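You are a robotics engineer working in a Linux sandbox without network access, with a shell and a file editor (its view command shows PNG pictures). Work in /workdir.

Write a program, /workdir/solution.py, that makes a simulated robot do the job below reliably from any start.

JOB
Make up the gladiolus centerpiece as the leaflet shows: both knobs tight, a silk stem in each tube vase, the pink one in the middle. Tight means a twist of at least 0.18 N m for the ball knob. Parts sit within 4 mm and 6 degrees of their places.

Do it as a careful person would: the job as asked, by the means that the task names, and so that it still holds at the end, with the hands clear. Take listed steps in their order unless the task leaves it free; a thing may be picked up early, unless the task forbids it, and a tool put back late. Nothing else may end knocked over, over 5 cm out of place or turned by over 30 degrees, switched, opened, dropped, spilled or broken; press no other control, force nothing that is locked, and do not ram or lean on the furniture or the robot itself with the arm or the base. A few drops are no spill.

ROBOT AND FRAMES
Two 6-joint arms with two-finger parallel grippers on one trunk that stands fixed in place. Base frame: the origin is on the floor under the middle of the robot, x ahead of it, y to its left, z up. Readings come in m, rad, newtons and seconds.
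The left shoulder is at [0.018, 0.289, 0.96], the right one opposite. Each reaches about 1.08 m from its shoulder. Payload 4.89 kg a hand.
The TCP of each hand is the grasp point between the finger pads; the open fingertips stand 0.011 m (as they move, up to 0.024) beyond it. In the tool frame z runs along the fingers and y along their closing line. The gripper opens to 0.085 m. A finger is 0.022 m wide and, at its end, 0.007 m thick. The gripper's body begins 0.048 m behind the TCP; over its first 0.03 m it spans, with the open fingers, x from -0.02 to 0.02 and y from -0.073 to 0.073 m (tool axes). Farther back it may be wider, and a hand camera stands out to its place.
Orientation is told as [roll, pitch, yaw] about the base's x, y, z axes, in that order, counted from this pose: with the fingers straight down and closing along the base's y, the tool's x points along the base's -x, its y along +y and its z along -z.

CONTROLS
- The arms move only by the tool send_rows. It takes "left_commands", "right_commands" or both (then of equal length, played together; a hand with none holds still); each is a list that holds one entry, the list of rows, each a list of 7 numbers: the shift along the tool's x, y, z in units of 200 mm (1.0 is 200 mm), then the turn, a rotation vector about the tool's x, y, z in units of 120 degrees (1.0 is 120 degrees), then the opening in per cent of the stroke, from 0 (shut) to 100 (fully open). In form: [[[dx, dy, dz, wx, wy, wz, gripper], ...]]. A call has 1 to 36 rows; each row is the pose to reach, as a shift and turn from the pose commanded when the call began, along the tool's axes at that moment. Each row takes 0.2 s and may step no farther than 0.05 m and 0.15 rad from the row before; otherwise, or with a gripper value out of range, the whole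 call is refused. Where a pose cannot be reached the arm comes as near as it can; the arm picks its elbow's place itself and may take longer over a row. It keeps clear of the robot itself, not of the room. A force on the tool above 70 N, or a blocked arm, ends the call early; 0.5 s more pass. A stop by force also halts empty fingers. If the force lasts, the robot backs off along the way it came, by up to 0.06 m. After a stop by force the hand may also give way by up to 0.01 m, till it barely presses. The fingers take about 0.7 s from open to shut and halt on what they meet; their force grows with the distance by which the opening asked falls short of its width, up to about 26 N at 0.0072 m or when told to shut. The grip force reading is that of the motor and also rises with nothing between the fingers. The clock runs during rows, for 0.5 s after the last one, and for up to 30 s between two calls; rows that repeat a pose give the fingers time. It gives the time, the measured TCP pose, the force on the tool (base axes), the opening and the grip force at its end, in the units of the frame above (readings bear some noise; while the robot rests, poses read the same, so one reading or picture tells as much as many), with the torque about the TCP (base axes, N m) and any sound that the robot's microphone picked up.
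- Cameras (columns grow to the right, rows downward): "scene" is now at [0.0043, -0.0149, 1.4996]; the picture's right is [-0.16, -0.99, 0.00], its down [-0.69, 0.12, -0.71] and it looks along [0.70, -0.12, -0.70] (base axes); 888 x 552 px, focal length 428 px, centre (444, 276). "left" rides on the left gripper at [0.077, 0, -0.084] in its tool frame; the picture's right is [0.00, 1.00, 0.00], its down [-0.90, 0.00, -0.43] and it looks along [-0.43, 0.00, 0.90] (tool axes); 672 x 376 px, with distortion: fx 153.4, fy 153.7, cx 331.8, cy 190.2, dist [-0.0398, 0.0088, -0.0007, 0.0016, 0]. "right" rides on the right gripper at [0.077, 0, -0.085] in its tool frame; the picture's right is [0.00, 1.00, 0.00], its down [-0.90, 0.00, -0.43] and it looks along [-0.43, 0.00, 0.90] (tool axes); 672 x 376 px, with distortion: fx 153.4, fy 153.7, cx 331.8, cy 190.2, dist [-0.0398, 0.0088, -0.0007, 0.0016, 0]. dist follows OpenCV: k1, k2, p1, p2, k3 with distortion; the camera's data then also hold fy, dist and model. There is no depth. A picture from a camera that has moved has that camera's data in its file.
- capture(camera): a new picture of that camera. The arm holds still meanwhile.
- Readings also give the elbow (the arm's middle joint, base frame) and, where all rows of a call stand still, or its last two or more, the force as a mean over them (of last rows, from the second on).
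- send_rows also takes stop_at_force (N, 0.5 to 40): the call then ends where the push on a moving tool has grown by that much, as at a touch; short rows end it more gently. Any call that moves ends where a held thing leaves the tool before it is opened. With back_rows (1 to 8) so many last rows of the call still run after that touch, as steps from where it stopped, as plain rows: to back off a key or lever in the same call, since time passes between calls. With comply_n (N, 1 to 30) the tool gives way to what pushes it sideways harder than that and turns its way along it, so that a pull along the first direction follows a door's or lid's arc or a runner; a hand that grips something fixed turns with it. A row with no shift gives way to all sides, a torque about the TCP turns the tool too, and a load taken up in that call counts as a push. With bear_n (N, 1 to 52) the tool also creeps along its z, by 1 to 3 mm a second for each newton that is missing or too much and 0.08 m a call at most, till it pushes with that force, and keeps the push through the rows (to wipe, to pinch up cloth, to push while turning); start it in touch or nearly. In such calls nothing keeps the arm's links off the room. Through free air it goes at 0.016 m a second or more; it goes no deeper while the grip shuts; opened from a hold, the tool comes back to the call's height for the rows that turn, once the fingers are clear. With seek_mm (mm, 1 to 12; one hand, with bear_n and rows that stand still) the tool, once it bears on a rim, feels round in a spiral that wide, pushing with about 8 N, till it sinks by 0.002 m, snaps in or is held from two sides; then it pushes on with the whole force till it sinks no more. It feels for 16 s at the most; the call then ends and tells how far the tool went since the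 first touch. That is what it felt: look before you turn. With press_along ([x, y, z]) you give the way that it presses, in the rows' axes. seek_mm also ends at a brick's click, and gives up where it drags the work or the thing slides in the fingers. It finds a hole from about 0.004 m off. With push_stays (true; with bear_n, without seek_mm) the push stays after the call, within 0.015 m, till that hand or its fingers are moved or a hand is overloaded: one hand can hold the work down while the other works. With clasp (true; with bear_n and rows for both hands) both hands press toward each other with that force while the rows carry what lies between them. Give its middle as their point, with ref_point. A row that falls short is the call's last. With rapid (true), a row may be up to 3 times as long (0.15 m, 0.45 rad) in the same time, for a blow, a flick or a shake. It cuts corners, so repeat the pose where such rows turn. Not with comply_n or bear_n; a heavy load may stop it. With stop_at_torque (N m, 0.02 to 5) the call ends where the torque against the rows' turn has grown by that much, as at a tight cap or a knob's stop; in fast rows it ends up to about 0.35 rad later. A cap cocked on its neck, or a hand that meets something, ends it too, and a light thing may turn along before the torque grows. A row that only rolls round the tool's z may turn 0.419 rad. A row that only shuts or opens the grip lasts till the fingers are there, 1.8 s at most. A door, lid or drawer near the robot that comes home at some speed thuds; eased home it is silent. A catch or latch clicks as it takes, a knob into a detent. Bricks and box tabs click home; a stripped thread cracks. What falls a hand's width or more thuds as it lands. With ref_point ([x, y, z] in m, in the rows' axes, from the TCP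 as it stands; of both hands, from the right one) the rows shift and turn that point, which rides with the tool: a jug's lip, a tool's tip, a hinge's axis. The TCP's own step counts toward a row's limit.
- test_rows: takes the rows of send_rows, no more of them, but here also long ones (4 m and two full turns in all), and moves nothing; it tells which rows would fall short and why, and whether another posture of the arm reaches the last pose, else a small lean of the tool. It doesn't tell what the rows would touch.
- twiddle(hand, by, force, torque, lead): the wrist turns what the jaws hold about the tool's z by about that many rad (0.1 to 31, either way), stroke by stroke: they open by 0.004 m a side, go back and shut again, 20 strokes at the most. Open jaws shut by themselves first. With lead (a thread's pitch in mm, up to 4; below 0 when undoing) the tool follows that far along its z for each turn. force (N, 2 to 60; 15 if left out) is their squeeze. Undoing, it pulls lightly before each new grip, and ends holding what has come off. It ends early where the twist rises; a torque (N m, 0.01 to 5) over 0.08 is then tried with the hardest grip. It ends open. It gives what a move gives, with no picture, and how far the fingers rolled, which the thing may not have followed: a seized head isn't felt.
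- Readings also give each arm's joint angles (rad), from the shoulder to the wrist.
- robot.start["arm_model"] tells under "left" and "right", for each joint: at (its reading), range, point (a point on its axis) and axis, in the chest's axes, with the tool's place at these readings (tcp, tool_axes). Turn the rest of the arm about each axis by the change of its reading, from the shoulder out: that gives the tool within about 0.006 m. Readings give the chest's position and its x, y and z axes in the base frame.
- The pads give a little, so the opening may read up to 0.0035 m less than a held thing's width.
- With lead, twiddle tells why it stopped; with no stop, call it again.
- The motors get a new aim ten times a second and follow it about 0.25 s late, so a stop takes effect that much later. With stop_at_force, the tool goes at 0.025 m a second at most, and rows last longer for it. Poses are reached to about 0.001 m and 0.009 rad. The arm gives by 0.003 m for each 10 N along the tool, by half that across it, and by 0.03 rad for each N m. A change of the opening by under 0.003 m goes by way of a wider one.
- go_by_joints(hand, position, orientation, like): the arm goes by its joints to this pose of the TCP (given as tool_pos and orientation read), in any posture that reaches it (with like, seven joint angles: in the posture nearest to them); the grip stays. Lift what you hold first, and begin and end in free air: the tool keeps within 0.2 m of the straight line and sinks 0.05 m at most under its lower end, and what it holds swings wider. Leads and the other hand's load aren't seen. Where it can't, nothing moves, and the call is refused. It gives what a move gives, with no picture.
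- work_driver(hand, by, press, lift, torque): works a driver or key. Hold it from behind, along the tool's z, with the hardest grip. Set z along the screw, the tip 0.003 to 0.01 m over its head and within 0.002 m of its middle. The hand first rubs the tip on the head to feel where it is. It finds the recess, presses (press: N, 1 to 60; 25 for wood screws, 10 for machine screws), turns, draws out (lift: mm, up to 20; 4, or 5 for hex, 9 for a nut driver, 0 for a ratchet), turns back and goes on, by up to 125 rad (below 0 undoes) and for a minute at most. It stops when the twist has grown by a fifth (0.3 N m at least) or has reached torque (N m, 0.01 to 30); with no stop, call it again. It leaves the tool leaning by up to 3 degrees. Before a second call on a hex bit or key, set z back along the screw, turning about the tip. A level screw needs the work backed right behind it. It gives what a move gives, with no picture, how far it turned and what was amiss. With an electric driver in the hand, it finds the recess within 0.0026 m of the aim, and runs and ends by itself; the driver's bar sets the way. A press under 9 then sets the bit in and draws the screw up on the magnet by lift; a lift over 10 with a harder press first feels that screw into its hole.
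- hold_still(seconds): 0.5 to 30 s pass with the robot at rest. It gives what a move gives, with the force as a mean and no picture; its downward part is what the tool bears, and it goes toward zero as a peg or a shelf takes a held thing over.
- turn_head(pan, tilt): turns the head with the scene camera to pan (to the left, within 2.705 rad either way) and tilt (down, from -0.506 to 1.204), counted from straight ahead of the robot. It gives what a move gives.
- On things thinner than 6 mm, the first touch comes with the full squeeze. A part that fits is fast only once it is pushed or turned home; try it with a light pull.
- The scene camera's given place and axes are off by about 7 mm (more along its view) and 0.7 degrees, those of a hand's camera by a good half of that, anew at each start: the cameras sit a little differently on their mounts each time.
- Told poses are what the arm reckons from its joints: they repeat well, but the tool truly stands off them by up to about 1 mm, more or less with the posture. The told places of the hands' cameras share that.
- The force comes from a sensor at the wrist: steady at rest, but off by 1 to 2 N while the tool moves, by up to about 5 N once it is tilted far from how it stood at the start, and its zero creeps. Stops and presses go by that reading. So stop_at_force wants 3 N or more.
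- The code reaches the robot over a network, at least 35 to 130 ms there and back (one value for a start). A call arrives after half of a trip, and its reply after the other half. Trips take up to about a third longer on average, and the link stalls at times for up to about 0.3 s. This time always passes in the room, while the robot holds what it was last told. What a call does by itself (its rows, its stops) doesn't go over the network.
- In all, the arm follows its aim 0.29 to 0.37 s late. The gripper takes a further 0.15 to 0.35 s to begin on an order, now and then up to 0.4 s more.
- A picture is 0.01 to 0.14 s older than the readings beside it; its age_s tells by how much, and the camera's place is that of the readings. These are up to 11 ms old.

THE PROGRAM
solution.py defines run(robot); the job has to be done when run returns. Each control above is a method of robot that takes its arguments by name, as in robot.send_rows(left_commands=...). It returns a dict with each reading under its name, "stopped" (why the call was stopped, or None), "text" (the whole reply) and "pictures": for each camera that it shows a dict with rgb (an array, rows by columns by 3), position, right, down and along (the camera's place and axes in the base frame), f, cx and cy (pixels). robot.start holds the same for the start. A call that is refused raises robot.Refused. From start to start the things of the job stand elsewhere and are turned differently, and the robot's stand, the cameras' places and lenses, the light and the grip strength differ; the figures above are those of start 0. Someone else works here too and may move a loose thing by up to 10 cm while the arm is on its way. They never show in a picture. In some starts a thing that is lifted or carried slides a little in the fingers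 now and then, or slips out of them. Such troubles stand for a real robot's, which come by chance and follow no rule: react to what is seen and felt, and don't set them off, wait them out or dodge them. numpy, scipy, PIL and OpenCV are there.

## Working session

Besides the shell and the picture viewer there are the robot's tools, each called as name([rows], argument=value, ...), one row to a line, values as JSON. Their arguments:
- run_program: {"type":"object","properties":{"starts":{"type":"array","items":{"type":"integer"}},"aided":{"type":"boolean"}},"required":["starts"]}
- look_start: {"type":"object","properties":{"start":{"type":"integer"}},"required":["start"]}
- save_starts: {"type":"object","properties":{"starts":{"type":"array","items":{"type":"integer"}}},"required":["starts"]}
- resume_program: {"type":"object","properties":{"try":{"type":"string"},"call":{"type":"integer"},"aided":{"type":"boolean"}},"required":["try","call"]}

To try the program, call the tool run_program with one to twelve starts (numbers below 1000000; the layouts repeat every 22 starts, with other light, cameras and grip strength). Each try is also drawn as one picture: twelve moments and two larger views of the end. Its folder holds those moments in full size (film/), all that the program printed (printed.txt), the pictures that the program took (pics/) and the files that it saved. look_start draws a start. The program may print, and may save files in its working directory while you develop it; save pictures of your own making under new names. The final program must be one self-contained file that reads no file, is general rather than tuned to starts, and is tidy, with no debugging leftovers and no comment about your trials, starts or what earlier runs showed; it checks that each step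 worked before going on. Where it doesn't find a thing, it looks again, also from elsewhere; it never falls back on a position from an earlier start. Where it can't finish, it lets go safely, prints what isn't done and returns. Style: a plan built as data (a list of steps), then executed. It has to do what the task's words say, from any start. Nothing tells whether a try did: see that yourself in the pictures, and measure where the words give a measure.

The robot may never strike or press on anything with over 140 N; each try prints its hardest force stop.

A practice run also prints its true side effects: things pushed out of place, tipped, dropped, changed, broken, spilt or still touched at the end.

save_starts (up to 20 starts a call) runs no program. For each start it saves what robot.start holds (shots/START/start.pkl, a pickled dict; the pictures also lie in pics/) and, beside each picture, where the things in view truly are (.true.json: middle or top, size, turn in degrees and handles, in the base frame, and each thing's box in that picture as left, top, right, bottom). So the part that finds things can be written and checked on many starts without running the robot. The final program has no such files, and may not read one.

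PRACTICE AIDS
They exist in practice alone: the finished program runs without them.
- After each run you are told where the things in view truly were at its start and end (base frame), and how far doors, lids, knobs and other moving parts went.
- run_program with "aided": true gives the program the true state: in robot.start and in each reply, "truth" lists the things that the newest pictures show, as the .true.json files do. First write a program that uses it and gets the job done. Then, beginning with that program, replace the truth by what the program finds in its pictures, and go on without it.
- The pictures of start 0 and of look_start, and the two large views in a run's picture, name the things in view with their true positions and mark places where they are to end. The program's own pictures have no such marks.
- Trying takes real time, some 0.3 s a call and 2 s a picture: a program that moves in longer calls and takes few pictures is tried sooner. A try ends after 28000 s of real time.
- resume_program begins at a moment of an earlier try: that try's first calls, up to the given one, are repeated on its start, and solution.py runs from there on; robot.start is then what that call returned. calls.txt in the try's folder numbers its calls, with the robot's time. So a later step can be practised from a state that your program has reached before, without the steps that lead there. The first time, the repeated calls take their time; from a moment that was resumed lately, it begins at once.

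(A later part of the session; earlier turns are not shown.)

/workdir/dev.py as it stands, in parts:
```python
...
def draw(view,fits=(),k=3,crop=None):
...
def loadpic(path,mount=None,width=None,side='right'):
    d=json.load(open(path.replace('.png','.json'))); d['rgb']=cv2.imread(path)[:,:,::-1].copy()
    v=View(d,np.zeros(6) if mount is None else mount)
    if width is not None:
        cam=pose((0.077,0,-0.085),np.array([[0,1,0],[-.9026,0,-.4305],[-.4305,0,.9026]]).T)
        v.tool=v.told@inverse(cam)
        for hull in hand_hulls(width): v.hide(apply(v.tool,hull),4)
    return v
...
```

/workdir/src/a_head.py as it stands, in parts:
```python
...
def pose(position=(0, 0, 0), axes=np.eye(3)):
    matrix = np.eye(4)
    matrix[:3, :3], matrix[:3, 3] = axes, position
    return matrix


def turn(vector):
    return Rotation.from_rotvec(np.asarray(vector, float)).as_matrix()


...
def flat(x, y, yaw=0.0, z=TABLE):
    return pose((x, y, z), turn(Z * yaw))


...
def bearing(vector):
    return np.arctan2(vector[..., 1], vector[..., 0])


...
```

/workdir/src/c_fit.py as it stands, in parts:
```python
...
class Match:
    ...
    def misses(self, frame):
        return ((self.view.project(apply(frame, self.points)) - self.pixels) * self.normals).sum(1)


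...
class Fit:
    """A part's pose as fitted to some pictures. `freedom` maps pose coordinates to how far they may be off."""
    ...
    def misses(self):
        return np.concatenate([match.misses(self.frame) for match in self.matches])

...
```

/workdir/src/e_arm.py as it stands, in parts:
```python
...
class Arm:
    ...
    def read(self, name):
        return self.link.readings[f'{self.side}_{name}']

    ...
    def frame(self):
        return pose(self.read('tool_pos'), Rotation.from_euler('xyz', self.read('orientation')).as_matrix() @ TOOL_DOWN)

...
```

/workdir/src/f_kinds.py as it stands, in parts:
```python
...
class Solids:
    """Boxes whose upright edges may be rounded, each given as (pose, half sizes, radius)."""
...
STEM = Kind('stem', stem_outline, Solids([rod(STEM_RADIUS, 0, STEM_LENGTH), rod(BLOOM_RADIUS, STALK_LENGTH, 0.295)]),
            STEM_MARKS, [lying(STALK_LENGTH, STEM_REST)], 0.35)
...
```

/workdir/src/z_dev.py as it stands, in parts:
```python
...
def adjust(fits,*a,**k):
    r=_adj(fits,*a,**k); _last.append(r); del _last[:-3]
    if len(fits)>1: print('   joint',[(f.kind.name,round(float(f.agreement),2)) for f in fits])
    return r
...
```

```bash
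cd /workdir && cut -c1-170 runs/027_start0/printed.txt | sed 's/stopped in row \([0-9]*\) (\(right\|left\) hand): the force on the tool changed.*/force stop \1/' | head -230
```

```text
   0.0 STEP find the parts call 0
   best base 0.62 (0.8247 -0.2880 0.7399 y1.5) 
   best rail 0.65 (0.8600 -0.1817 0.7397 y173.3) 
   best tube holder 0.64 (0.8612 0.0959 0.7397 y-0.3) 
   joint [('base', 0.93), ('rail', 0.93), ('tube holder', 0.85)]
   joint [('base', 0.97), ('rail', 0.92), ('tube holder', 0.95)]
   best leaflet 0.51 (1.0535 -0.3401 0.7400 y3.9) 
   best leaflet 0.12 (0.9285 -0.3738 0.7400 y8.1) 
   mounts [ 1.9 -0.7 -0.1 -4.3 -1.3 -1.3] [-1.6 -0.7 -2.3 -0.7 -0.1  6.4] [ -2.4   0.7 -22.8   3.8  -5.3   5.9]
   best base 0.83 (0.8243 -0.2872 0.7398 y1.6) 
   best rail 0.87 (0.8597 -0.1813 0.7398 y173.1) 
   best tube holder 0.84 (0.8606 0.0959 0.7400 y-0.0) 
   best tube vase 0.81 (0.8314 -0.0088 0.7400 y0.0) 
   best tube vase 0.80 (0.6607 0.0537 0.7400 y0.0) 
   best tube vase 0.68 (0.7965 0.1888 0.7400 y0.0) 
   best stem 0.83 (0.6428 -0.5560 0.7770 y6.0) red 0.09
   best stem 0.73 (0.6333 -0.4815 0.7770 y6.0) red 0.09
   best stem 0.73 (0.6519 -0.6314 0.7770 y6.0) red 0.51
   best knob 0.58 (0.7319 0.1868 0.7400 y0.0) 
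   best knob 0.53 (0.6520 -0.0981 0.7400 y0.0) 
  58.4 STEP set the rail on the posts call 21
  58.4  take rail right c0.4 p0.00 x0.000 r0.00 (0.8597 -0.1813 0.7398 y173.1) -> (0.8243 -0.2872 0.8478 y1.6)
  74.9   confirm p10 rail True a0.92 n208 d0.4 (0.8596 -0.1811 0.7400 y173.2)
  76.8   confirm p11 rail True a0.93 n198 d0.5 (0.8595 -0.1812 0.7405 y173.1)
  87.8   gripped w0.0461 26.1 [ 0.4 -0.4 -0.6]
  90.2   in hand p12 a0.75 n108 [0.3 0.2 0.3] [-1.  0. -1.]
  96.2   in hand p13 a0.70 n113 [ 0.   0.2 -2.1] [-2. -4. -1.]
  96.2   confirm p13 base True a0.91 n200 d0.3 (0.8246 -0.2873 0.7398 y1.6)
 100.5   in hand p14 a0.69 n114 [-0.  -0.1 -0.1] [ 0.  1. -1.]
 100.5   confirm p14 base True a0.00 n0 d0.0 (0.8246 -0.2873 0.7398 y1.6)
 107.4   !! force stop 8
 107.4   lower to 0.104: True 0.1090 [1.  0.1 0.3]
 111.2   confirm p15 stand True a0.71 n220 d0.4 (0.8246 -0.2873 0.7401 y1.5)
 111.2 STEP screw a knob onto the far post call 44
 111.2  take stand right c0.0 p0.00 x0.000 r0.00 (0.8246 -0.2873 0.7401 y1.5) -> (0.7946 -0.2873 0.7401 y-7.6)
 114.5   confirm p16 stand True a0.80 n226 d0.2 (0.8246 -0.2873 0.7402 y1.5)
 116.5   confirm p17 stand True a0.64 n212 d0.4 (0.8245 -0.2873 0.7405 y1.6)
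 123.5   gripped w0.0461 25.7 [ 0.2 -0.3  0.4]
 129.8   confirm p18 stand True a0.73 n220 d1.0 (0.7946 -0.2870 0.7404 y-7.3)
 129.8  take knob right c1.5 p0.00 x0.000 r0.00 (0.6520 -0.0981 0.7400 y0.0) -> (0.9117 -0.3020 0.8604 y172.7)
 134.2   confirm p19 knob True a0.64 n29 d1.0 (0.6510 -0.0978 0.7400 y0.0)
 136.3   confirm p20 knob True a0.72 n28 d0.7 (0.6514 -0.0983 0.7400 y0.0)
 146.8   gripped w0.0252 25.8 [0.1 0.3 0.7]
 149.2   in hand p21 a0.60 n6 [0.7 0.2 0.3] [-0.  0. -0.]
 155.4   in hand p22 a0.50 n6 [-0.3  0.1 -0.2] [ 0. -0. -0.]
 155.4   confirm p22 stand True a0.79 n168 d0.4 (0.7945 -0.2872 0.7404 y172.6)
 158.9   in hand p23 a0.60 n6 [-0.  0. -0.] [-0. -0. -0.]
 158.9   confirm p23 stand True a0.72 n134 d0.6 (0.7946 -0.2870 0.7405 y172.8)
 162.3   !! force stop 4
 162.3   lower to 0.122: True 0.1257 [ 0.1 -0.4  0.9]
 228.6   twiddle 18.151 None [0.9122, -0.3025, 0.8944]
 292.5   twiddle 15.882 None [0.9118, -0.3026, 0.8927]
 327.5   twiddle 3.508 the twist at the wrist rose to the torque asked for [0.9128, -0.3027, 0.8925]
 331.1   in place p24 knob True a0.68 n27 [ 0.7 -0.4  0.3]
 331.1 STEP tighten the far knob call 79
 334.0   confirm p25 stand True a0.78 n148 d3.9 (0.7958 -0.2857 0.7406 y171.8)
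 344.5   gripped w0.0252 26.0 [ 0.4  0.  -0.3]
0.07/8 0.08/9 0.09/9 0.11/9 0.12/9 0.13/8 0.09/8 0.08/6 0.08/7 0.07/7 0.11/7 0.14/6 0.14/6 0.18/4 0.19/4 0.24/4 0.23/4 0.24/5 0.19/5 0.24/5 0.21/5 0.19/5 0.12/5 0.13/4  3
 397.9 STEP screw a knob onto the near post call 116
 397.9  take knob right c4.3 p0.00 x0.000 r0.00 (0.7319 0.1868 0.7400 y0.0) -> (0.6790 -0.2689 0.8606 y171.8)
 403.8   confirm p26 knob True a0.88 n28 d0.6 (0.7313 0.1866 0.7400 y0.0)
 405.9   confirm p27 knob True a0.72 n28 d0.4 (0.7316 0.1864 0.7400 y0.0)
 416.3   gripped w0.0248 25.5 [1.2 0.3 0.2]
 418.7   in hand p28 a0.33 n5 [0. 0. 0.] [0. 0. 0.]
 426.9   in hand p29 a0.56 n5 [0.5 0.1 0.2] [-0. -0. -0.]
 426.9   confirm p29 stand True a0.81 n188 d0.9 (0.7958 -0.2863 0.7405 y171.7)
 431.3   in hand p30 a0.56 n5 [0.2 0.  0.1] [-0. -0.  0.]
 431.3   confirm p30 stand True a0.78 n58 d0.1 (0.7958 -0.2863 0.7405 y171.7)
 438.9   !! force stop 4
 438.9   lower to 0.122: True 0.1255 [0.3 0.6 0.6]
 504.4   twiddle 18.151 None [0.6786, -0.2699, 0.8946]
 569.0   twiddle 15.708 None [0.6776, -0.2694, 0.8923]
 604.0   twiddle 3.508 the twist at the wrist rose to the torque asked for [0.6777, -0.2697, 0.8927]
 607.6   in place p31 knob True a0.62 n28 [-1.2 -0.3 -0.9]
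 607.6 STEP tighten the near knob call 143
 610.4   confirm p32 stand True a0.86 n146 d2.9 (0.7935 -0.2862 0.7405 y171.4)
 620.9   gripped w0.0252 25.3 [ 0.5 -0.4  0.2]
0.03/10 0.07/10 0.07/11 0.13/8 0.10/8 0.11/9 0.15/8 0.17/8 0.17/8 0.24/8 0.23/8 0.25/8 0.27/8  646.7 STEP stand a tube vase in the far hole call 168
 646.7  take tube vase right c1.2 p0.00 x0.000 r0.00 (0.6607 0.0537 0.7400 y0.0) -> (0.8627 -0.2966 0.7525 y171.4)
 651.4   confirm p33 tube vase True a0.73 n96 d0.6 (0.6610 0.0532 0.7400 y0.0)
 653.5   confirm p34 tube vase True a0.85 n96 d0.4 (0.6606 0.0532 0.7400 y0.0)
 664.1   gripped w0.0240 25.8 [ 1.3  0.  -1. ]
 666.5   in hand p35 a0.92 n60 [ 0.6 -0.1 -0.6] [-4. -2.  0.]
 673.7   in hand p36 a0.83 n59 [-0.8 -0.   3. ] [-1. 28. -0.]
 673.7   confirm p36 stand True a0.87 n177 d0.5 (0.7936 -0.2857 0.7405 y171.4)
 677.3   in hand p37 a0.83 n60 [ 0.   0.  -1.2] [ -0. -35.   0.]
 677.3   confirm p37 stand True a0.74 n152 d0.5 (0.7938 -0.2856 0.7405 y171.3)
 685.7   lower to 0.096: False 0.0961 [ 1.  -0.1 -1. ]
 685.7   in hand p38 a0.66 n31 [-0.1  0.  -0.1] [0. 0. 0.]
 685.7   confirm p38 stand True a0.75 n148 d0.1 (0.7938 -0.2856 0.7406 y171.2)
 697.0   !! force stop 24
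 697.0   lower to 0.008: True 0.0125 [ 1.   0.4 -0.5]
 700.8   in place p39 tube vase True a0.52 n39 [-1.1  0.  -0.7]
 700.8 STEP stand a tube vase in the middle hole call 198
 700.8  take tube vase right c1.4 p0.20 x-0.001 r0.00 (0.8314 -0.0088 0.7400 y0.0) -> (0.7938 -0.2856 0.7526 y171.2)
 705.2   confirm p40 tube vase True a0.89 n96 d0.6 (0.8320 -0.0090 0.7400 y0.0)
 707.4   confirm p41 tube vase True a0.89 n96 d0.2 (0.8321 -0.0091 0.7400 y0.0)
 713.7   gripped w0.0248 25.9 [ 1.2 -0.6 -0.5]
 716.1   in hand p42 a0.89 n66 [ 0.   0.3 -0.6] [-1. -2. -0.]
 723.5   in hand p43 a0.85 n66 [ 0.  -0.   0.1] [-0. -3. -0.]
 723.5   confirm p43 stand True a0.82 n178 d0.7 (0.7942 -0.2858 0.7406 y171.3)
 727.7   in hand p44 a0.91 n66 [-0.1  0.   0. ] [0. 5. 0.]
 727.7   confirm p44 stand True a0.78 n103 d0.0 (0.7942 -0.2858 0.7406 y171.3)
 732.3   lower to 0.096: False 0.0956 [ 1.5 -0.7 -1.4]
 732.3   in hand p45 a0.74 n36 [-0.2 -0.   0.1] [-0. -1.  0.]
 732.3   confirm p45 stand True a0.75 n104 d0.4 (0.7942 -0.2856 0.7406 y171.2)
 739.2   !! force stop 23
 739.2   lower to 0.008: True 0.0110 [ 2.5 -0.5  0.4]
 743.0   in place p46 tube vase True a0.82 n38 [ 0.  -0.5 -0.1]
 743.0 STEP stand a tube vase in the near hole call 219
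 743.0  take tube vase right c1.7 p0.40 x-0.002 r0.00 (0.7965 0.1888 0.7400 y0.0) -> (0.7250 -0.2749 0.7526 y171.2)
 748.2   confirm p47 tube vase True a0.87 n96 d0.5 (0.7964 0.1893 0.7400 y0.0)
 750.3   confirm p48 tube vase True a0.89 n96 d0.0 (0.7964 0.1894 0.7400 y0.0)
 760.8   gripped w0.0248 25.8 [ 1.5 -1.3 -1.6]
 763.2   in hand p49 a0.90 n69 [ 0.3  0.4 -1.3] [-6. -0. -0.]
 772.6   in hand p50 a0.85 n67 [-0.8  0.   1.9] [-1.  9. -0.]
 772.6   confirm p50 stand True a0.84 n149 d0.6 (0.7946 -0.2858 0.7406 y171.3)
 776.8   in hand p51 a0.90 n67 [ 0.1 -0.  -0.5] [-1.  5. -0.]
 776.8   confirm p51 stand True a0.64 n66 d0.2 (0.7944 -0.2858 0.7406 y171.3)
 782.5   lower to 0.096: False 0.0958 [ 1.9 -1.1 -1.4]
 782.5   in hand p52 a0.83 n37 [-0.1  0.1 -0.1] [ 1.  0. -0.]
 782.5   confirm p52 stand True a0.69 n62 d1.0 (0.7939 -0.2862 0.7405 y171.2)
 789.1   !! force stop 22
 789.1   lower to 0.008: True 0.0169 [ 5.7 -1.3 -2.8]
 798.5   !! force stop 3
 798.5   lower to 0.008: True 0.0114 [ 2.1 -1.5  0.1]
 802.5   in place p53 tube vase True a0.63 n37 [1.7 0.5 2.6]
 802.5 STEP put a white stem in the far vase call 247
 802.5  take stem right c2.2 p1.27 x-0.008 r0.00 (0.6333 -0.4815 0.7770 y6.0) -> (0.8630 -0.2969 0.7775 y171.2)
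 806.6   confirm p54 stem True a0.64 n68 d4.0 (0.6310 -0.4800 0.7770 y9.5)
 808.8   confirm p55 stem True a0.59 n68 d4.5 (0.6307 -0.4815 0.7770 y8.5)
 817.9   gripped w0.0071 25.7 [ 0.8  0.9 -0.4]
 820.3   in hand p56 a0.55 n54 [-0.2  1.2 -2. ] [-5.  7. -0.]
 827.9   in hand p57 a0.42 n52 [0.6 0.2 0.8] [ 1.  2. -0.]
 827.9   confirm p57 stand True a0.89 n67 d2.3 (0.7941 -0.2843 0.7405 y171.3)
 832.5   in hand p58 a0.37 n54 [ 0.5 -0.5 -0.3] [1. 7. 0.]
 832.5   confirm p58 stand True a0.00 n0 d0.0 (0.7941 -0.2843 0.7405 y171.3)
 846.2   lower to 0.037: False 0.0365 [ 2.2 -2.2 -2.2]
 849.8   in place p59 stem True a0.15 n5 [-0.   0.5  0. ]
 849.8 STEP put the pink stem in the middle vase call 270
 849.8  take stem right c2.2 p1.27 x-0.008 r0.00 (0.6519 -0.6314 0.7770 y6.0) -> (0.7941 -0.2843 0.7775 y171.3)
 855.5   confirm p60 stem True a0.74 n68 d4.3 (0.6497 -0.6288 0.7770 y3.6)
 857.7   confirm p61 stem True a0.69 n68 d1.0 (0.6492 -0.6288 0.7770 y4.0)
 868.3   gripped w0.0071 26.4 [ 0.5 -0.1 -0.1]
 870.7   in hand p62 a0.62 n54 [ 0.1  0.9 -1.5] [-4.  9. -0.]
 878.5   in hand p63 a0.55 n52 [0.9 0.2 1. ] [2. 4. 0.]
 878.5   confirm p63 stand True a0.86 n61 d0.8 (0.7939 -0.2845 0.7405 y171.6)
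 882.5   in hand p64 a0.47 n54 [-0.2  0.2 -1.1] [ 0.  3. -0.]
 882.5   confirm p64 stand True a0.59 n15 d0.0 (0.7939 -0.2845 0.7405 y171.6)
 894.6   lower to 0.037: False 0.0371 [ 2.2 -2.4 -1.6]
 898.4   in place p65 stem True a0.13 n6 [-0.1 -1.3  0. ]
 898.4 STEP put a white stem in the near vase call 293
 898.4  take stem right c0.6 p1.27 x-0.008 r0.00 (0.6428 -0.5560 0.7770 y6.0) -> (0.7247 -0.2742 0.7775 y171.6)
 904.2   confirm p66 stem True a0.68 n68 d5.2 (0.6407 -0.5534 0.7770 y4.8)
 906.3   confirm p67 stem True a0.63 n68 d1.6 (0.6398 -0.5539 0.7770 y5.6)
 917.0   gripped w0.0077 25.7 [ 0.1  0.3 -0.2]
 919.4   in hand p68 a0.61 n52 [ 0.1  0.5 -1.6] [-1.  9.  0.]
 928.6   in hand p69 a0.51 n52 [0.8 1.  0.6] [-1.  5. -0.]
 928.6   confirm p69 stand False a0.49 n72 d0.0 (0.7939 -0.2845 0.7405 y171.6)
   best stand 0.17 (0.8583 -0.2552 0.7400 y33.9) 
   best stand 0.43 (0.7933 -0.2848 0.7400 y171.7) 
 943.2   in hand p71 a0.51 n52 [ 0.2  0.1 -0.2] [1. 3. 0.]
 943.2   confirm p71 stand False a0.48 n78 d0.0 (0.7933 -0.2848 0.7400 y171.7)
   best stand 0.19 (0.8559 -0.2533 0.7400 y30.0) 
   best stand 0.45 (0.7933 -0.2849 0.7400 y171.6) 
 957.7   in hand p73 a0.49 n54 [-1.2 -0.2 -3.1] [-1.  5.  0.]
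 957.7   confirm p73 stand True a0.57 n82 d6.0 (0.7944 -0.2835 0.7400 y169.8)
 962.1   in hand p74 a0.40 n54 [ 0.1 -0.  -0. ] [-1.  2. -0.]
 962.1   confirm p74 stand True a0.69 n27 d0.0 (0.7944 -0.2835 0.7400 y169.8)
 969.9   !! force stop 5
 969.9   lower to 0.037: True 0.1573 [ 2.4 -2.7  0.7]
put a white stem in the near vase: the stem does not go into its vase
 971.9   in hand p75 a0.34 n54 [0. 0. 0.] [0. 0. 0.]
 976.6   in hand p76 a0.43 n54 [ 0.3 -0.  -0. ] [ 0.  4. -0.]
 976.6   confirm p76 stand False a0.51 n106 d0.0 (0.7944 -0.2835 0.7400 y169.8)
   best stand 0.12 (0.7978 -0.2846 0.7400 y44.3) 
   best stand 0.43 (0.7933 -0.2849 0.7400 y171.6) 
 991.4   in hand p78 a0.44 n54 [ 0.3 -0.1 -0. ] [ 1.  5. -0.]
 991.4   confirm p78 stand False a0.51 n84 d0.0 (0.7933 -0.2849 0.7400 y171.6)
   best stand 0.19 (0.8575 -0.2540 0.7400 y28.1) 
   best stand 0.44 (0.7933 -0.2850 0.7400 y171.6) 
1006.0   in hand p80 a0.57 n54 [ 0.7 -0.3  0. ] [-2.  9. -0.]
1006.0   confirm p80 stand False a0.53 n75 d0.0 (0.7933 -0.2850 0.7400 y171.6)
   best stand 0.17 (0.8577 -0.2546 0.7400 y28.2) 
   best stand 0.47 (0.7933 -0.2850 0.7400 y171.6) 
1020.6   in hand p82 a0.66 n54 [ 0.3 -0.3  0. ] [-2.  6.  0.]
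1020.6   confirm p82 stand False a0.48 n83 d0.0 (0.7933 -0.2850 0.7400 y171.6)
   best stand 0.16 (0.8547 -0.2533 0.7400 y30.3) 
   best stand 0.47 (0.7933 -0.2850 0.7400 y171.6) 
put a white stem in the near vase: the stand does not stay in place
1040.4   in hand p84 a0.76 n54 [ 0.3 -0.2 -0. ] [ 1. 10. -0.]
1048.8   !! force stop 7
1048.8   lower to 0.031: True 0.0329 [ 1.5  0.1 -0.6]
   best stand 0.45 (0.7932 -0.2852 0.7399 y171.5) 
   best tube holder 0.87 (0.8606 0.0958 0.7397 y0.0) 
   best stem 0.29 (0.6328 0.1167 0.7770 y-51.0) red 0.10
put a white stem in the near vase: a stem is not in sight
   best stand 0.47 (0.7930 -0.2852 0.7399 y171.4) 
   best tube holder 0.88 (0.8605 0.0959 0.7399 y-0.0) 
   best stem 0.30 (0.6317 0.1098 0.7770 y-51.0) red 0.11
put a white stem in the near vase: a stem is not in sight
   best stand 0.40 (0.7933 -0.2852 0.7399 y171.6) 
   best tube holder 0.88 (0.8605 0.0960 0.7399 y0.0) 
   best stem 0.28 (0.6366 0.1137 0.7770 y-51.0) red 0.10
put a white stem in the near vase: a stem is not in sight
Not done: put a white stem in the near vase; clear the hands and look the centerpiece over
```

View /workdir/runs/027_start0/film.png

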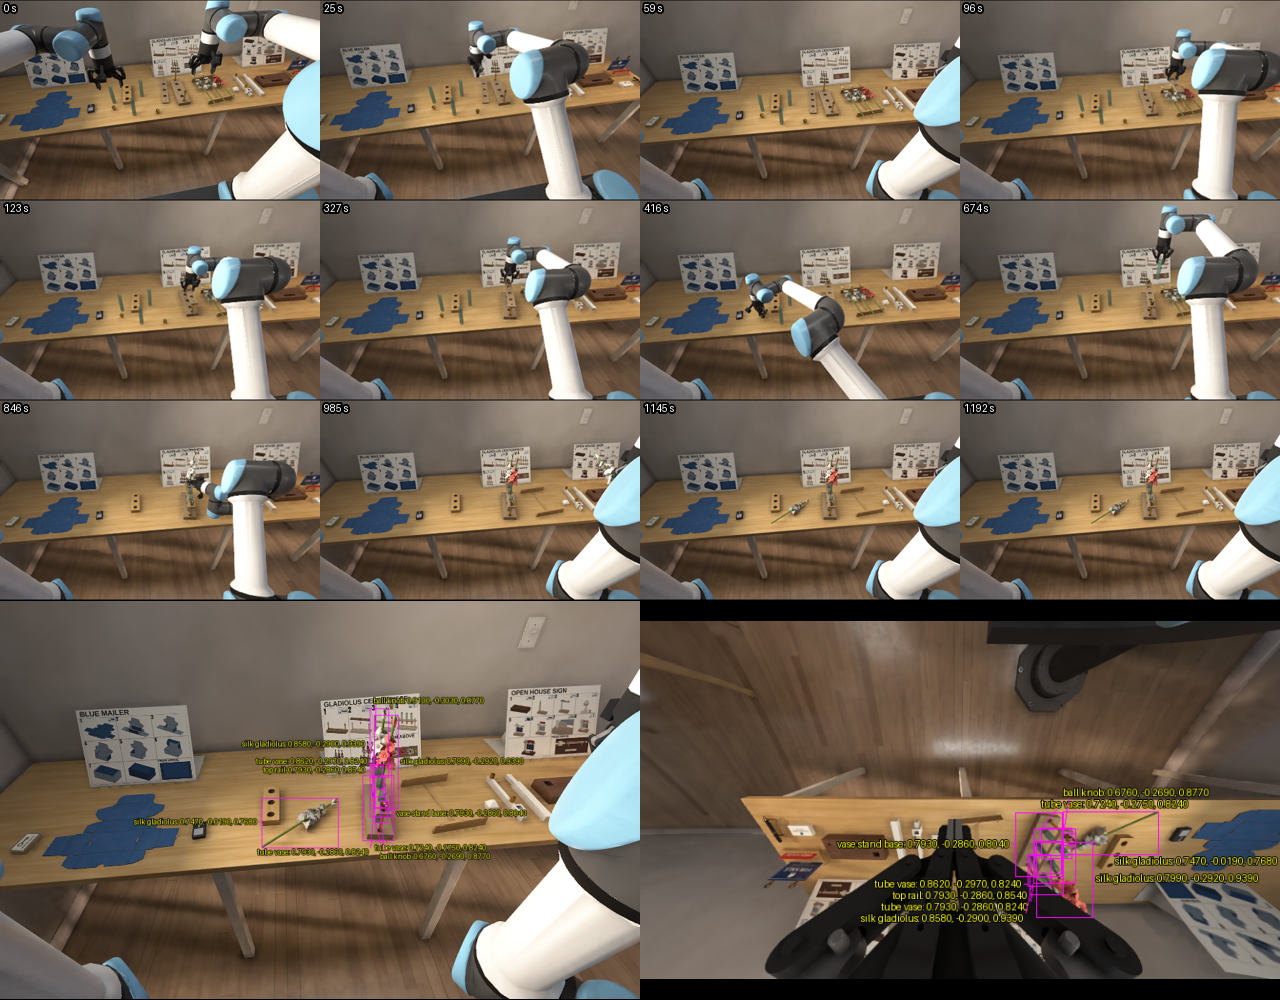

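```bash
cd /workdir; ls -la --time-style=full-iso runs/027_start0 | head -20; ls -la --time-style=full-iso runs/027_start0/pics | awk '{print $7,$9}' | grep png | awk 'NR%6==1'; head -30 runs/027_start0/calls.txt; for d in runs/024_start*; do echo $d $(stat -c %y $d/film.png | cut -c12-19) $(stat -c %y $d/printed.txt | cut -c12-19); done
```

```text
total 1608
drwxr-xr-x  4 agent agent    4096 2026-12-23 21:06:44.768555639 +0000 .
drwxr-xr-x 47 agent agent    4096 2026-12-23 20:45:43.724502450 +0000 ..
-rw-r--r--  1 agent agent    8654 1970-01-01 00:00:00.000000000 +0000 calls.txt
drwxr-xr-x  2 agent agent    4096 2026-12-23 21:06:44.740555638 +0000 film
-rw-r--r--  1 agent agent 1511880 1970-01-01 00:00:00.000000000 +0000 film.png
drwxr-xr-x  2 agent agent   12288 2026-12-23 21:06:02.179786001 +0000 pics
-rw-r--r--  1 agent agent   14646 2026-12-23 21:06:05.056553964 +0000 printed.txt
-rw-r--r--  1 agent agent   74921 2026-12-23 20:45:43.733207041 +0000 solution.py
00:00:00.000000000 000_left.png
00:00:00.000000000 013_right.png
00:00:00.000000000 033_right.png
00:00:00.000000000 061_right.png
00:00:00.000000000 089_right.png
00:00:00.000000000 155_right.png
00:00:00.000000000 204_right.png
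00:00:00.000000000 233_right.png
00:00:00.000000000 253_right.png
00:00:00.000000000 275_right.png
00:00:00.000000000 298_right.png
00:00:00.000000000 323_right.png
00:00:00.000000000 349_scene.png
00:00:00.000000000 367_right.png
00:00:00.000000000 382_right.png
00:00:00.000000000 404_left.png
00:00:00.000000000 418_right.png
00:00:00.000000000 432_right.png
00:00:00.000000000 446_scene.png
1 5.2 s send_rows
2 10.2 s send_rows
3 10.3 s capture
4 14.9 s send_rows
5 15.1 s capture
6 20.1 s send_rows
7 20.2 s capture
8 25.3 s send_rows
9 25.4 s capture
10 31.0 s send_rows
11 36.5 s send_rows
12 36.6 s capture
13 41.2 s send_rows
14 41.3 s capture
15 46.3 s send_rows
16 46.5 s capture
17 51.5 s send_rows
18 51.6 s capture
19 57.3 s send_rows
20 58.4 s turn_head
21 58.5 s capture
22 74.9 s send_rows
23 75.0 s capture
24 76.8 s send_rows
25 77.0 s capture
26 78.4 s send_rows
27 79.8 s send_rows
28 81.2 s send_rows
29 82.5 s send_rows
30 85.3 s send_rows
runs/024_start0 00:00:00 20:08:12
runs/024_start1 00:00:00 20:08:34
runs/024_start10 00:00:00 20:07:46
runs/024_start2 00:00:00 20:08:10
runs/024_start3 00:00:00 20:07:46
runs/024_start4 00:00:00 20:08:35
runs/024_start5 00:00:00 20:08:35
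runs/024_start6 00:00:00 20:08:11
runs/024_start7 00:00:00 20:07:46
runs/024_start8 00:00:00 20:08:09
runs/024_start9 00:00:00 20:07:46
```

```bash
cd /workdir && cat dev.py; ls runs/027_start0/pics | sed -n '100,150p' | tr '\n' ' '; cat runs/027_start0/pics/$(ls runs/027_start0/pics | grep json | sed -n 60p); nproc; free -m
```

```text
import glob,pickle,json
for f in sorted(glob.glob('/workdir/src/[a-y]_*.py')): exec(compile(open(f).read(),f,'exec'))
def toolpose(pic):
    v=View(pic,np.zeros(6)); return v
def draw(view,fits=(),k=3,crop=None):
    im=cv2.resize(np.clip(view.rgb*(0.6+0.4*view.free[...,None]),0,255).astype(np.uint8)[:,:,::-1],None,fx=k,fy=k,interpolation=cv2.INTER_CUBIC)
    for f in fits:
        for m in f.matches:
            if m.view is view:
                e=m.misses(f.frame)
                for p,q,d in zip(m.pixels,view.project(apply(f.frame,m.points)),e):
                    cv2.circle(im,tuple(np.round((q+.5)*k-.5).astype(int)),1,(255,0,0),-1)
                    cv2.circle(im,tuple(np.round((p+.5)*k-.5).astype(int)),1,(0,255,0) if abs(d)<.8 else (0,0,255),-1)
    if crop is not None: im=im[crop[1]*k:crop[3]*k,crop[0]*k:crop[2]*k]
    return im
def loadpic(path,mount=None,width=None,side='right'):
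    d=json.load(open(path.replace('.png','.json'))); d['rgb']=cv2.imread(path)[:,:,::-1].copy()
    v=View(d,np.zeros(6) if mount is None else mount)
    if width is not None:
        cam=pose((0.077,0,-0.085),np.array([[0,1,0],[-.9026,0,-.4305],[-.4305,0,.9026]]).T)
        v.tool=v.told@inverse(cam)
        for hull in hand_hulls(width): v.hide(apply(v.tool,hull),4)
    return v
MOUNT1=np.array([0.00007,0.00136,0.0006,-0.00375,-0.0037,0.0051])
def survey(s):
    d=pickle.load(open(glob.glob(f'/workdir/runs/02[45]_start{s}/survey.pkl')[0],'rb'))
    V=[]; T=[]
    for e in d['D']:
        v=View(e['pic'],np.zeros(6)); V.append(v)
        if e['cam']!='scene':
            cam=pose((0.077,0,-0.085),np.array([[0,1,0],[-.9026,0,-.4305],[-.4305,0,.9026]]).T)
            v.tool=v.told@inverse(cam)
            for hull in hand_hulls(e['width']): v.hide(apply(v.tool,hull),4)
        for t in (e['truth']['things'] if isinstance(e['truth'],dict) else e['truth']):
            if 'size' in t and not any(o['name']==t['name'] and o['centre']==t['centre'] for o in T): T.append(t)
    return V,T,d['start']
255_right.png 258_right.json 258_right.png 266_right.json 266_right.png 269_right.json 269_right.png 271_right.json 271_right.png 275_right.json 275_right.png 283_right.json 283_right.png 285_right.json 285_right.png 287_right.json 287_right.png 294_right.json 294_right.png 296_right.json 296_right.png 298_right.json 298_right.png 307_right.json 307_right.png 309_right.json 309_right.png 311_right.json 311_right.png 319_right.json 319_right.png 321_right.json 321_right.png 323_right.json 323_right.png 331_right.json 331_right.png 333_right.json 333_right.png 335_right.json 335_right.png 343_right.json 343_right.png 346_right.json 346_right.png 349_scene.json 349_scene.png 351_right.json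 351_right.png 354_scene.json 354_scene.png {"position": [0.6178, -0.4804, 1.0206], "right": [-0.3617, 0.9323, 0.0084], "down": [-0.1341, -0.0609, 0.9891], "along": [0.9226, 0.3567, 0.1471], "f": 153.4, "cx": 331.8, "cy": 190.2, "fy": 153.7, "dist": [-0.0398, 0.0088, -0.0007, 0.0016, 0], "model": "radial", "age_s": 0.109}2
               total        used        free      shared  buff/cache   available
Mem:            3984         302        3744          13         122        3681
Swap:              0           0           0
```

```bash
cd /workdir && cat >> dev.py <<'E'
def picpath(run,n):
    fs=sorted(glob.glob(glob.glob(f'/workdir/runs/{run}*')[0]+'/pics/*.png'))[3:]
    return fs[n-1]
def sheet(run,ns,out='/workdir/v/sheet.png',k=1,cols=2):
    ims=[]
    for n in ns:
        im=cv2.imread(picpath(run,n)); im=cv2.resize(im,(int(672*k),int(376*k)),interpolation=cv2.INTER_CUBIC)
        cv2.putText(im,'p%d'%n,(5,20),0,.6,(0,255,255),2); ims.append(im)
    while len(ims)%cols: ims.append(0*ims[0])
    cv2.imwrite(out,np.vstack([np.hstack(ims[i:i+cols]) for i in range(0,len(ims),cols)]))
E
python3 -c "
exec(open('dev.py').read())
sheet('027',[54,55,56,57,58,59,73,74])"
```

```text
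(no output)
```

View /workdir/v/sheet.png

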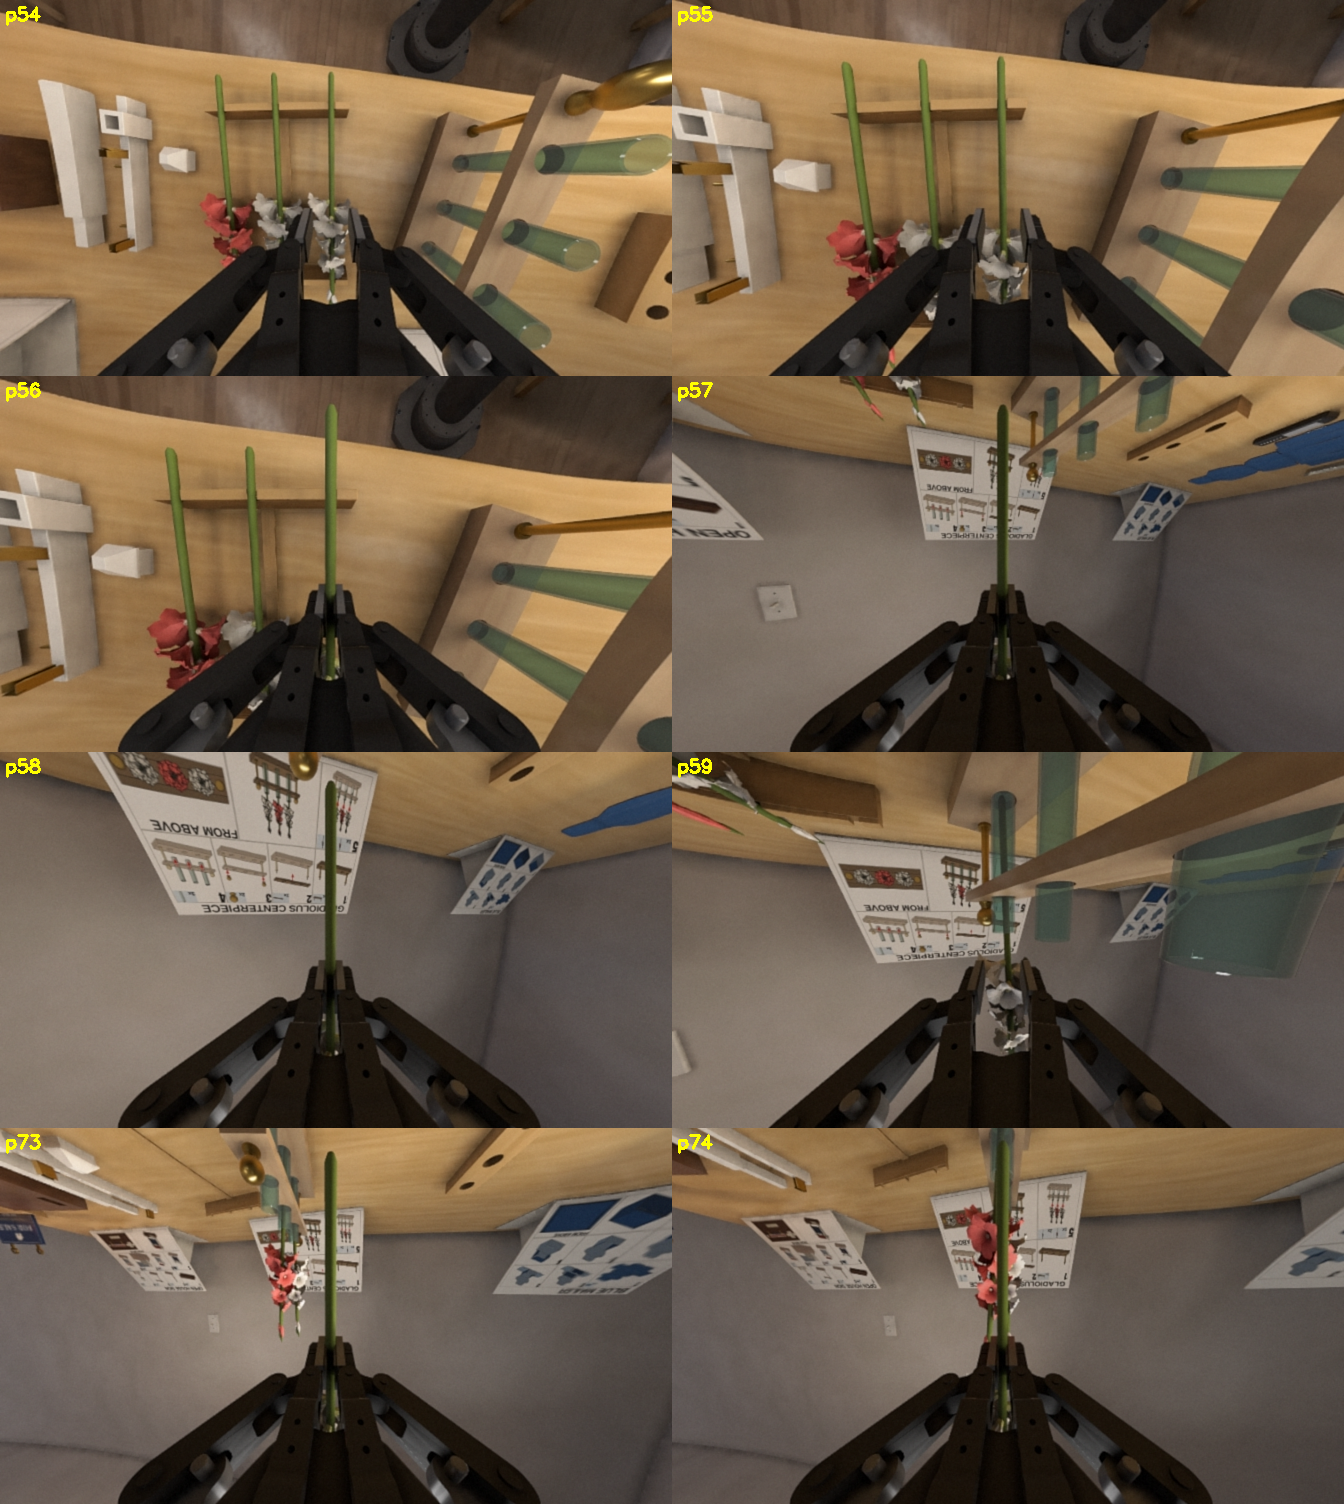

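```bash
cd /workdir && grep -a "0.07/8" runs/027_start0/printed.txt | cut -c150-; cat > t20.py <<'E'
exec(open('dev.py').read())
M=np.array([1.9,-0.7,-0.1,-4.3,-1.3,-1.3])/1000
tr={54:(0.809,-0.459),60:(0.828,-0.608),66:(0.819,-0.533)}
ims=[]
for n,(x,y) in tr.items():
    V=[loadpic(picpath('027',n+i),M,0.03) for i in (0,1)]
    f0=flat(x,y,np.radians(7))@pose(.037*Z,turn(Y*np.pi/2))@pose(-.179*Z)
    print('truth foot',f0[:3,3].round(4))
    for vs in ([V[0]],[V[1]],V):
        f=adjust([Fit(STEM,f0.copy(),vs,STEM.rests[0].freedom,Solids([]))],(7,5,4,3,2,1.5))
        print(n,len(vs),f.frame[:3,3].round(4),np.degrees(bearing(f.frame[:3,2])).round(1),round(f.agreement,2))
    print(np.round(f.matches[1].misses(f.frame),1))
    ims.append(draw(V[1],[f],5,(290,40,380,230)))
    v=loadpic(picpath('027',n+2),M,0.007)
    ims.append(draw(v,[],5,(290,20,380,210)))
cv2.imwrite('v/a.png',np.hstack(ims))
E
python3 t20.py
```

```text
19/5 0.12/5 0.13/4  394.3   twiddle 0.0 the twist at the wrist rose to the torque asked for [0.913, -0.3022, 0.8888]
truth foot [ 0.6313 -0.4808  0.777 ]
54 1 [ 0.631 -0.48   0.777] 6.3 0.64
54 1 [ 0.6306 -0.4813  0.777 ] 7.5 0.59
54 2 [ 0.6306 -0.4809  0.777 ] 7.2 0.64
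[ 1.7  1.3  1.6  1.4  0.6  0.3  0.2  0.1  0.7  1.5  1.4  1.5  1.1  1.2
  1.2  1.6  1.1  1.2  1.3  1.2  1.1  1.3  1.1  1.1  1.2  1.1  0.8  0.2
  0.2  0.1  0.  -0.  -0.   0.  -0.2 -0.6 -0.7 -0.7 -0.3 -0.1  0.1  0.2
  0.3  0.2  0.3  0.6  0.2  0.3  0.2  0.3  0.3  0.3  0.3  0.4  0.7  0.6
  0.6 -0.3 -0.2 -0.1 -0.1 -0.1 -0.  -0.  -0. ]
truth foot [ 0.6503 -0.6298  0.777 ]
60 1 [ 0.6497 -0.6286  0.777 ] 7.2 0.72
60 1 [ 0.6491 -0.6285  0.777 ] 6.6 0.69
60 2 [ 0.6493 -0.629   0.777 ] 7.3 0.69
[ 1.4  1.1  1.2  1.2  1.2  1.3  0.6  0.3  0.2  0.1 -0.1  0.5  0.9  0.8
  1.1  1.1  1.   1.3  1.4  1.3  1.3  1.2  1.1  1.3  1.2  1.3  1.1  1.1
  1.   1.1  0.5  0.4  0.5  0.4  0.5  0.3  0.2 -0.2 -0.5 -0.8 -0.7 -0.3
 -0.2  0.2 -0.1  0.1  0.   0.2  0.1  0.2  0.1  0.2  0.3  0.2  0.2  0.1
  0.2  0.2  0.1  0.   0.6  0.2 -0.1 -0.2 -0.3 -0.2 -0.1 -0.1]
truth foot [ 0.6413 -0.5548  0.777 ]
66 1 [ 0.6407 -0.5534  0.777 ] 6.2 0.66
66 1 [ 0.6399 -0.5541  0.777 ] 6.5 0.63
66 2 [ 0.6399 -0.5539  0.777 ] 6.4 0.65
[ 1.8  1.7  1.7  1.5  0.9  1.4  1.1  0.5 -0.2 -0.2  0.1  0.4  0.5  0.5
  0.5  0.3  0.3  0.2  0.2  0.1  0.1 -0.1 -0.  -0.  -0.1 -0.1 -0.2 -0.1
 -0.2 -0.2 -0.1  0.2  0.2  0.3  0.4  0.3  0.2  0.3 -0.1 -0.6 -0.5 -0.4
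 -0.1  0.4  0.5  0.9  1.   1.   1.1  1.2  1.4  1.4  1.1  1.5  1.2  1.5
  1.5  1.8  1.7  1.8  0.1 -0.  -0.  -0.  -0.1 -0.1 -0.   0. ]
```

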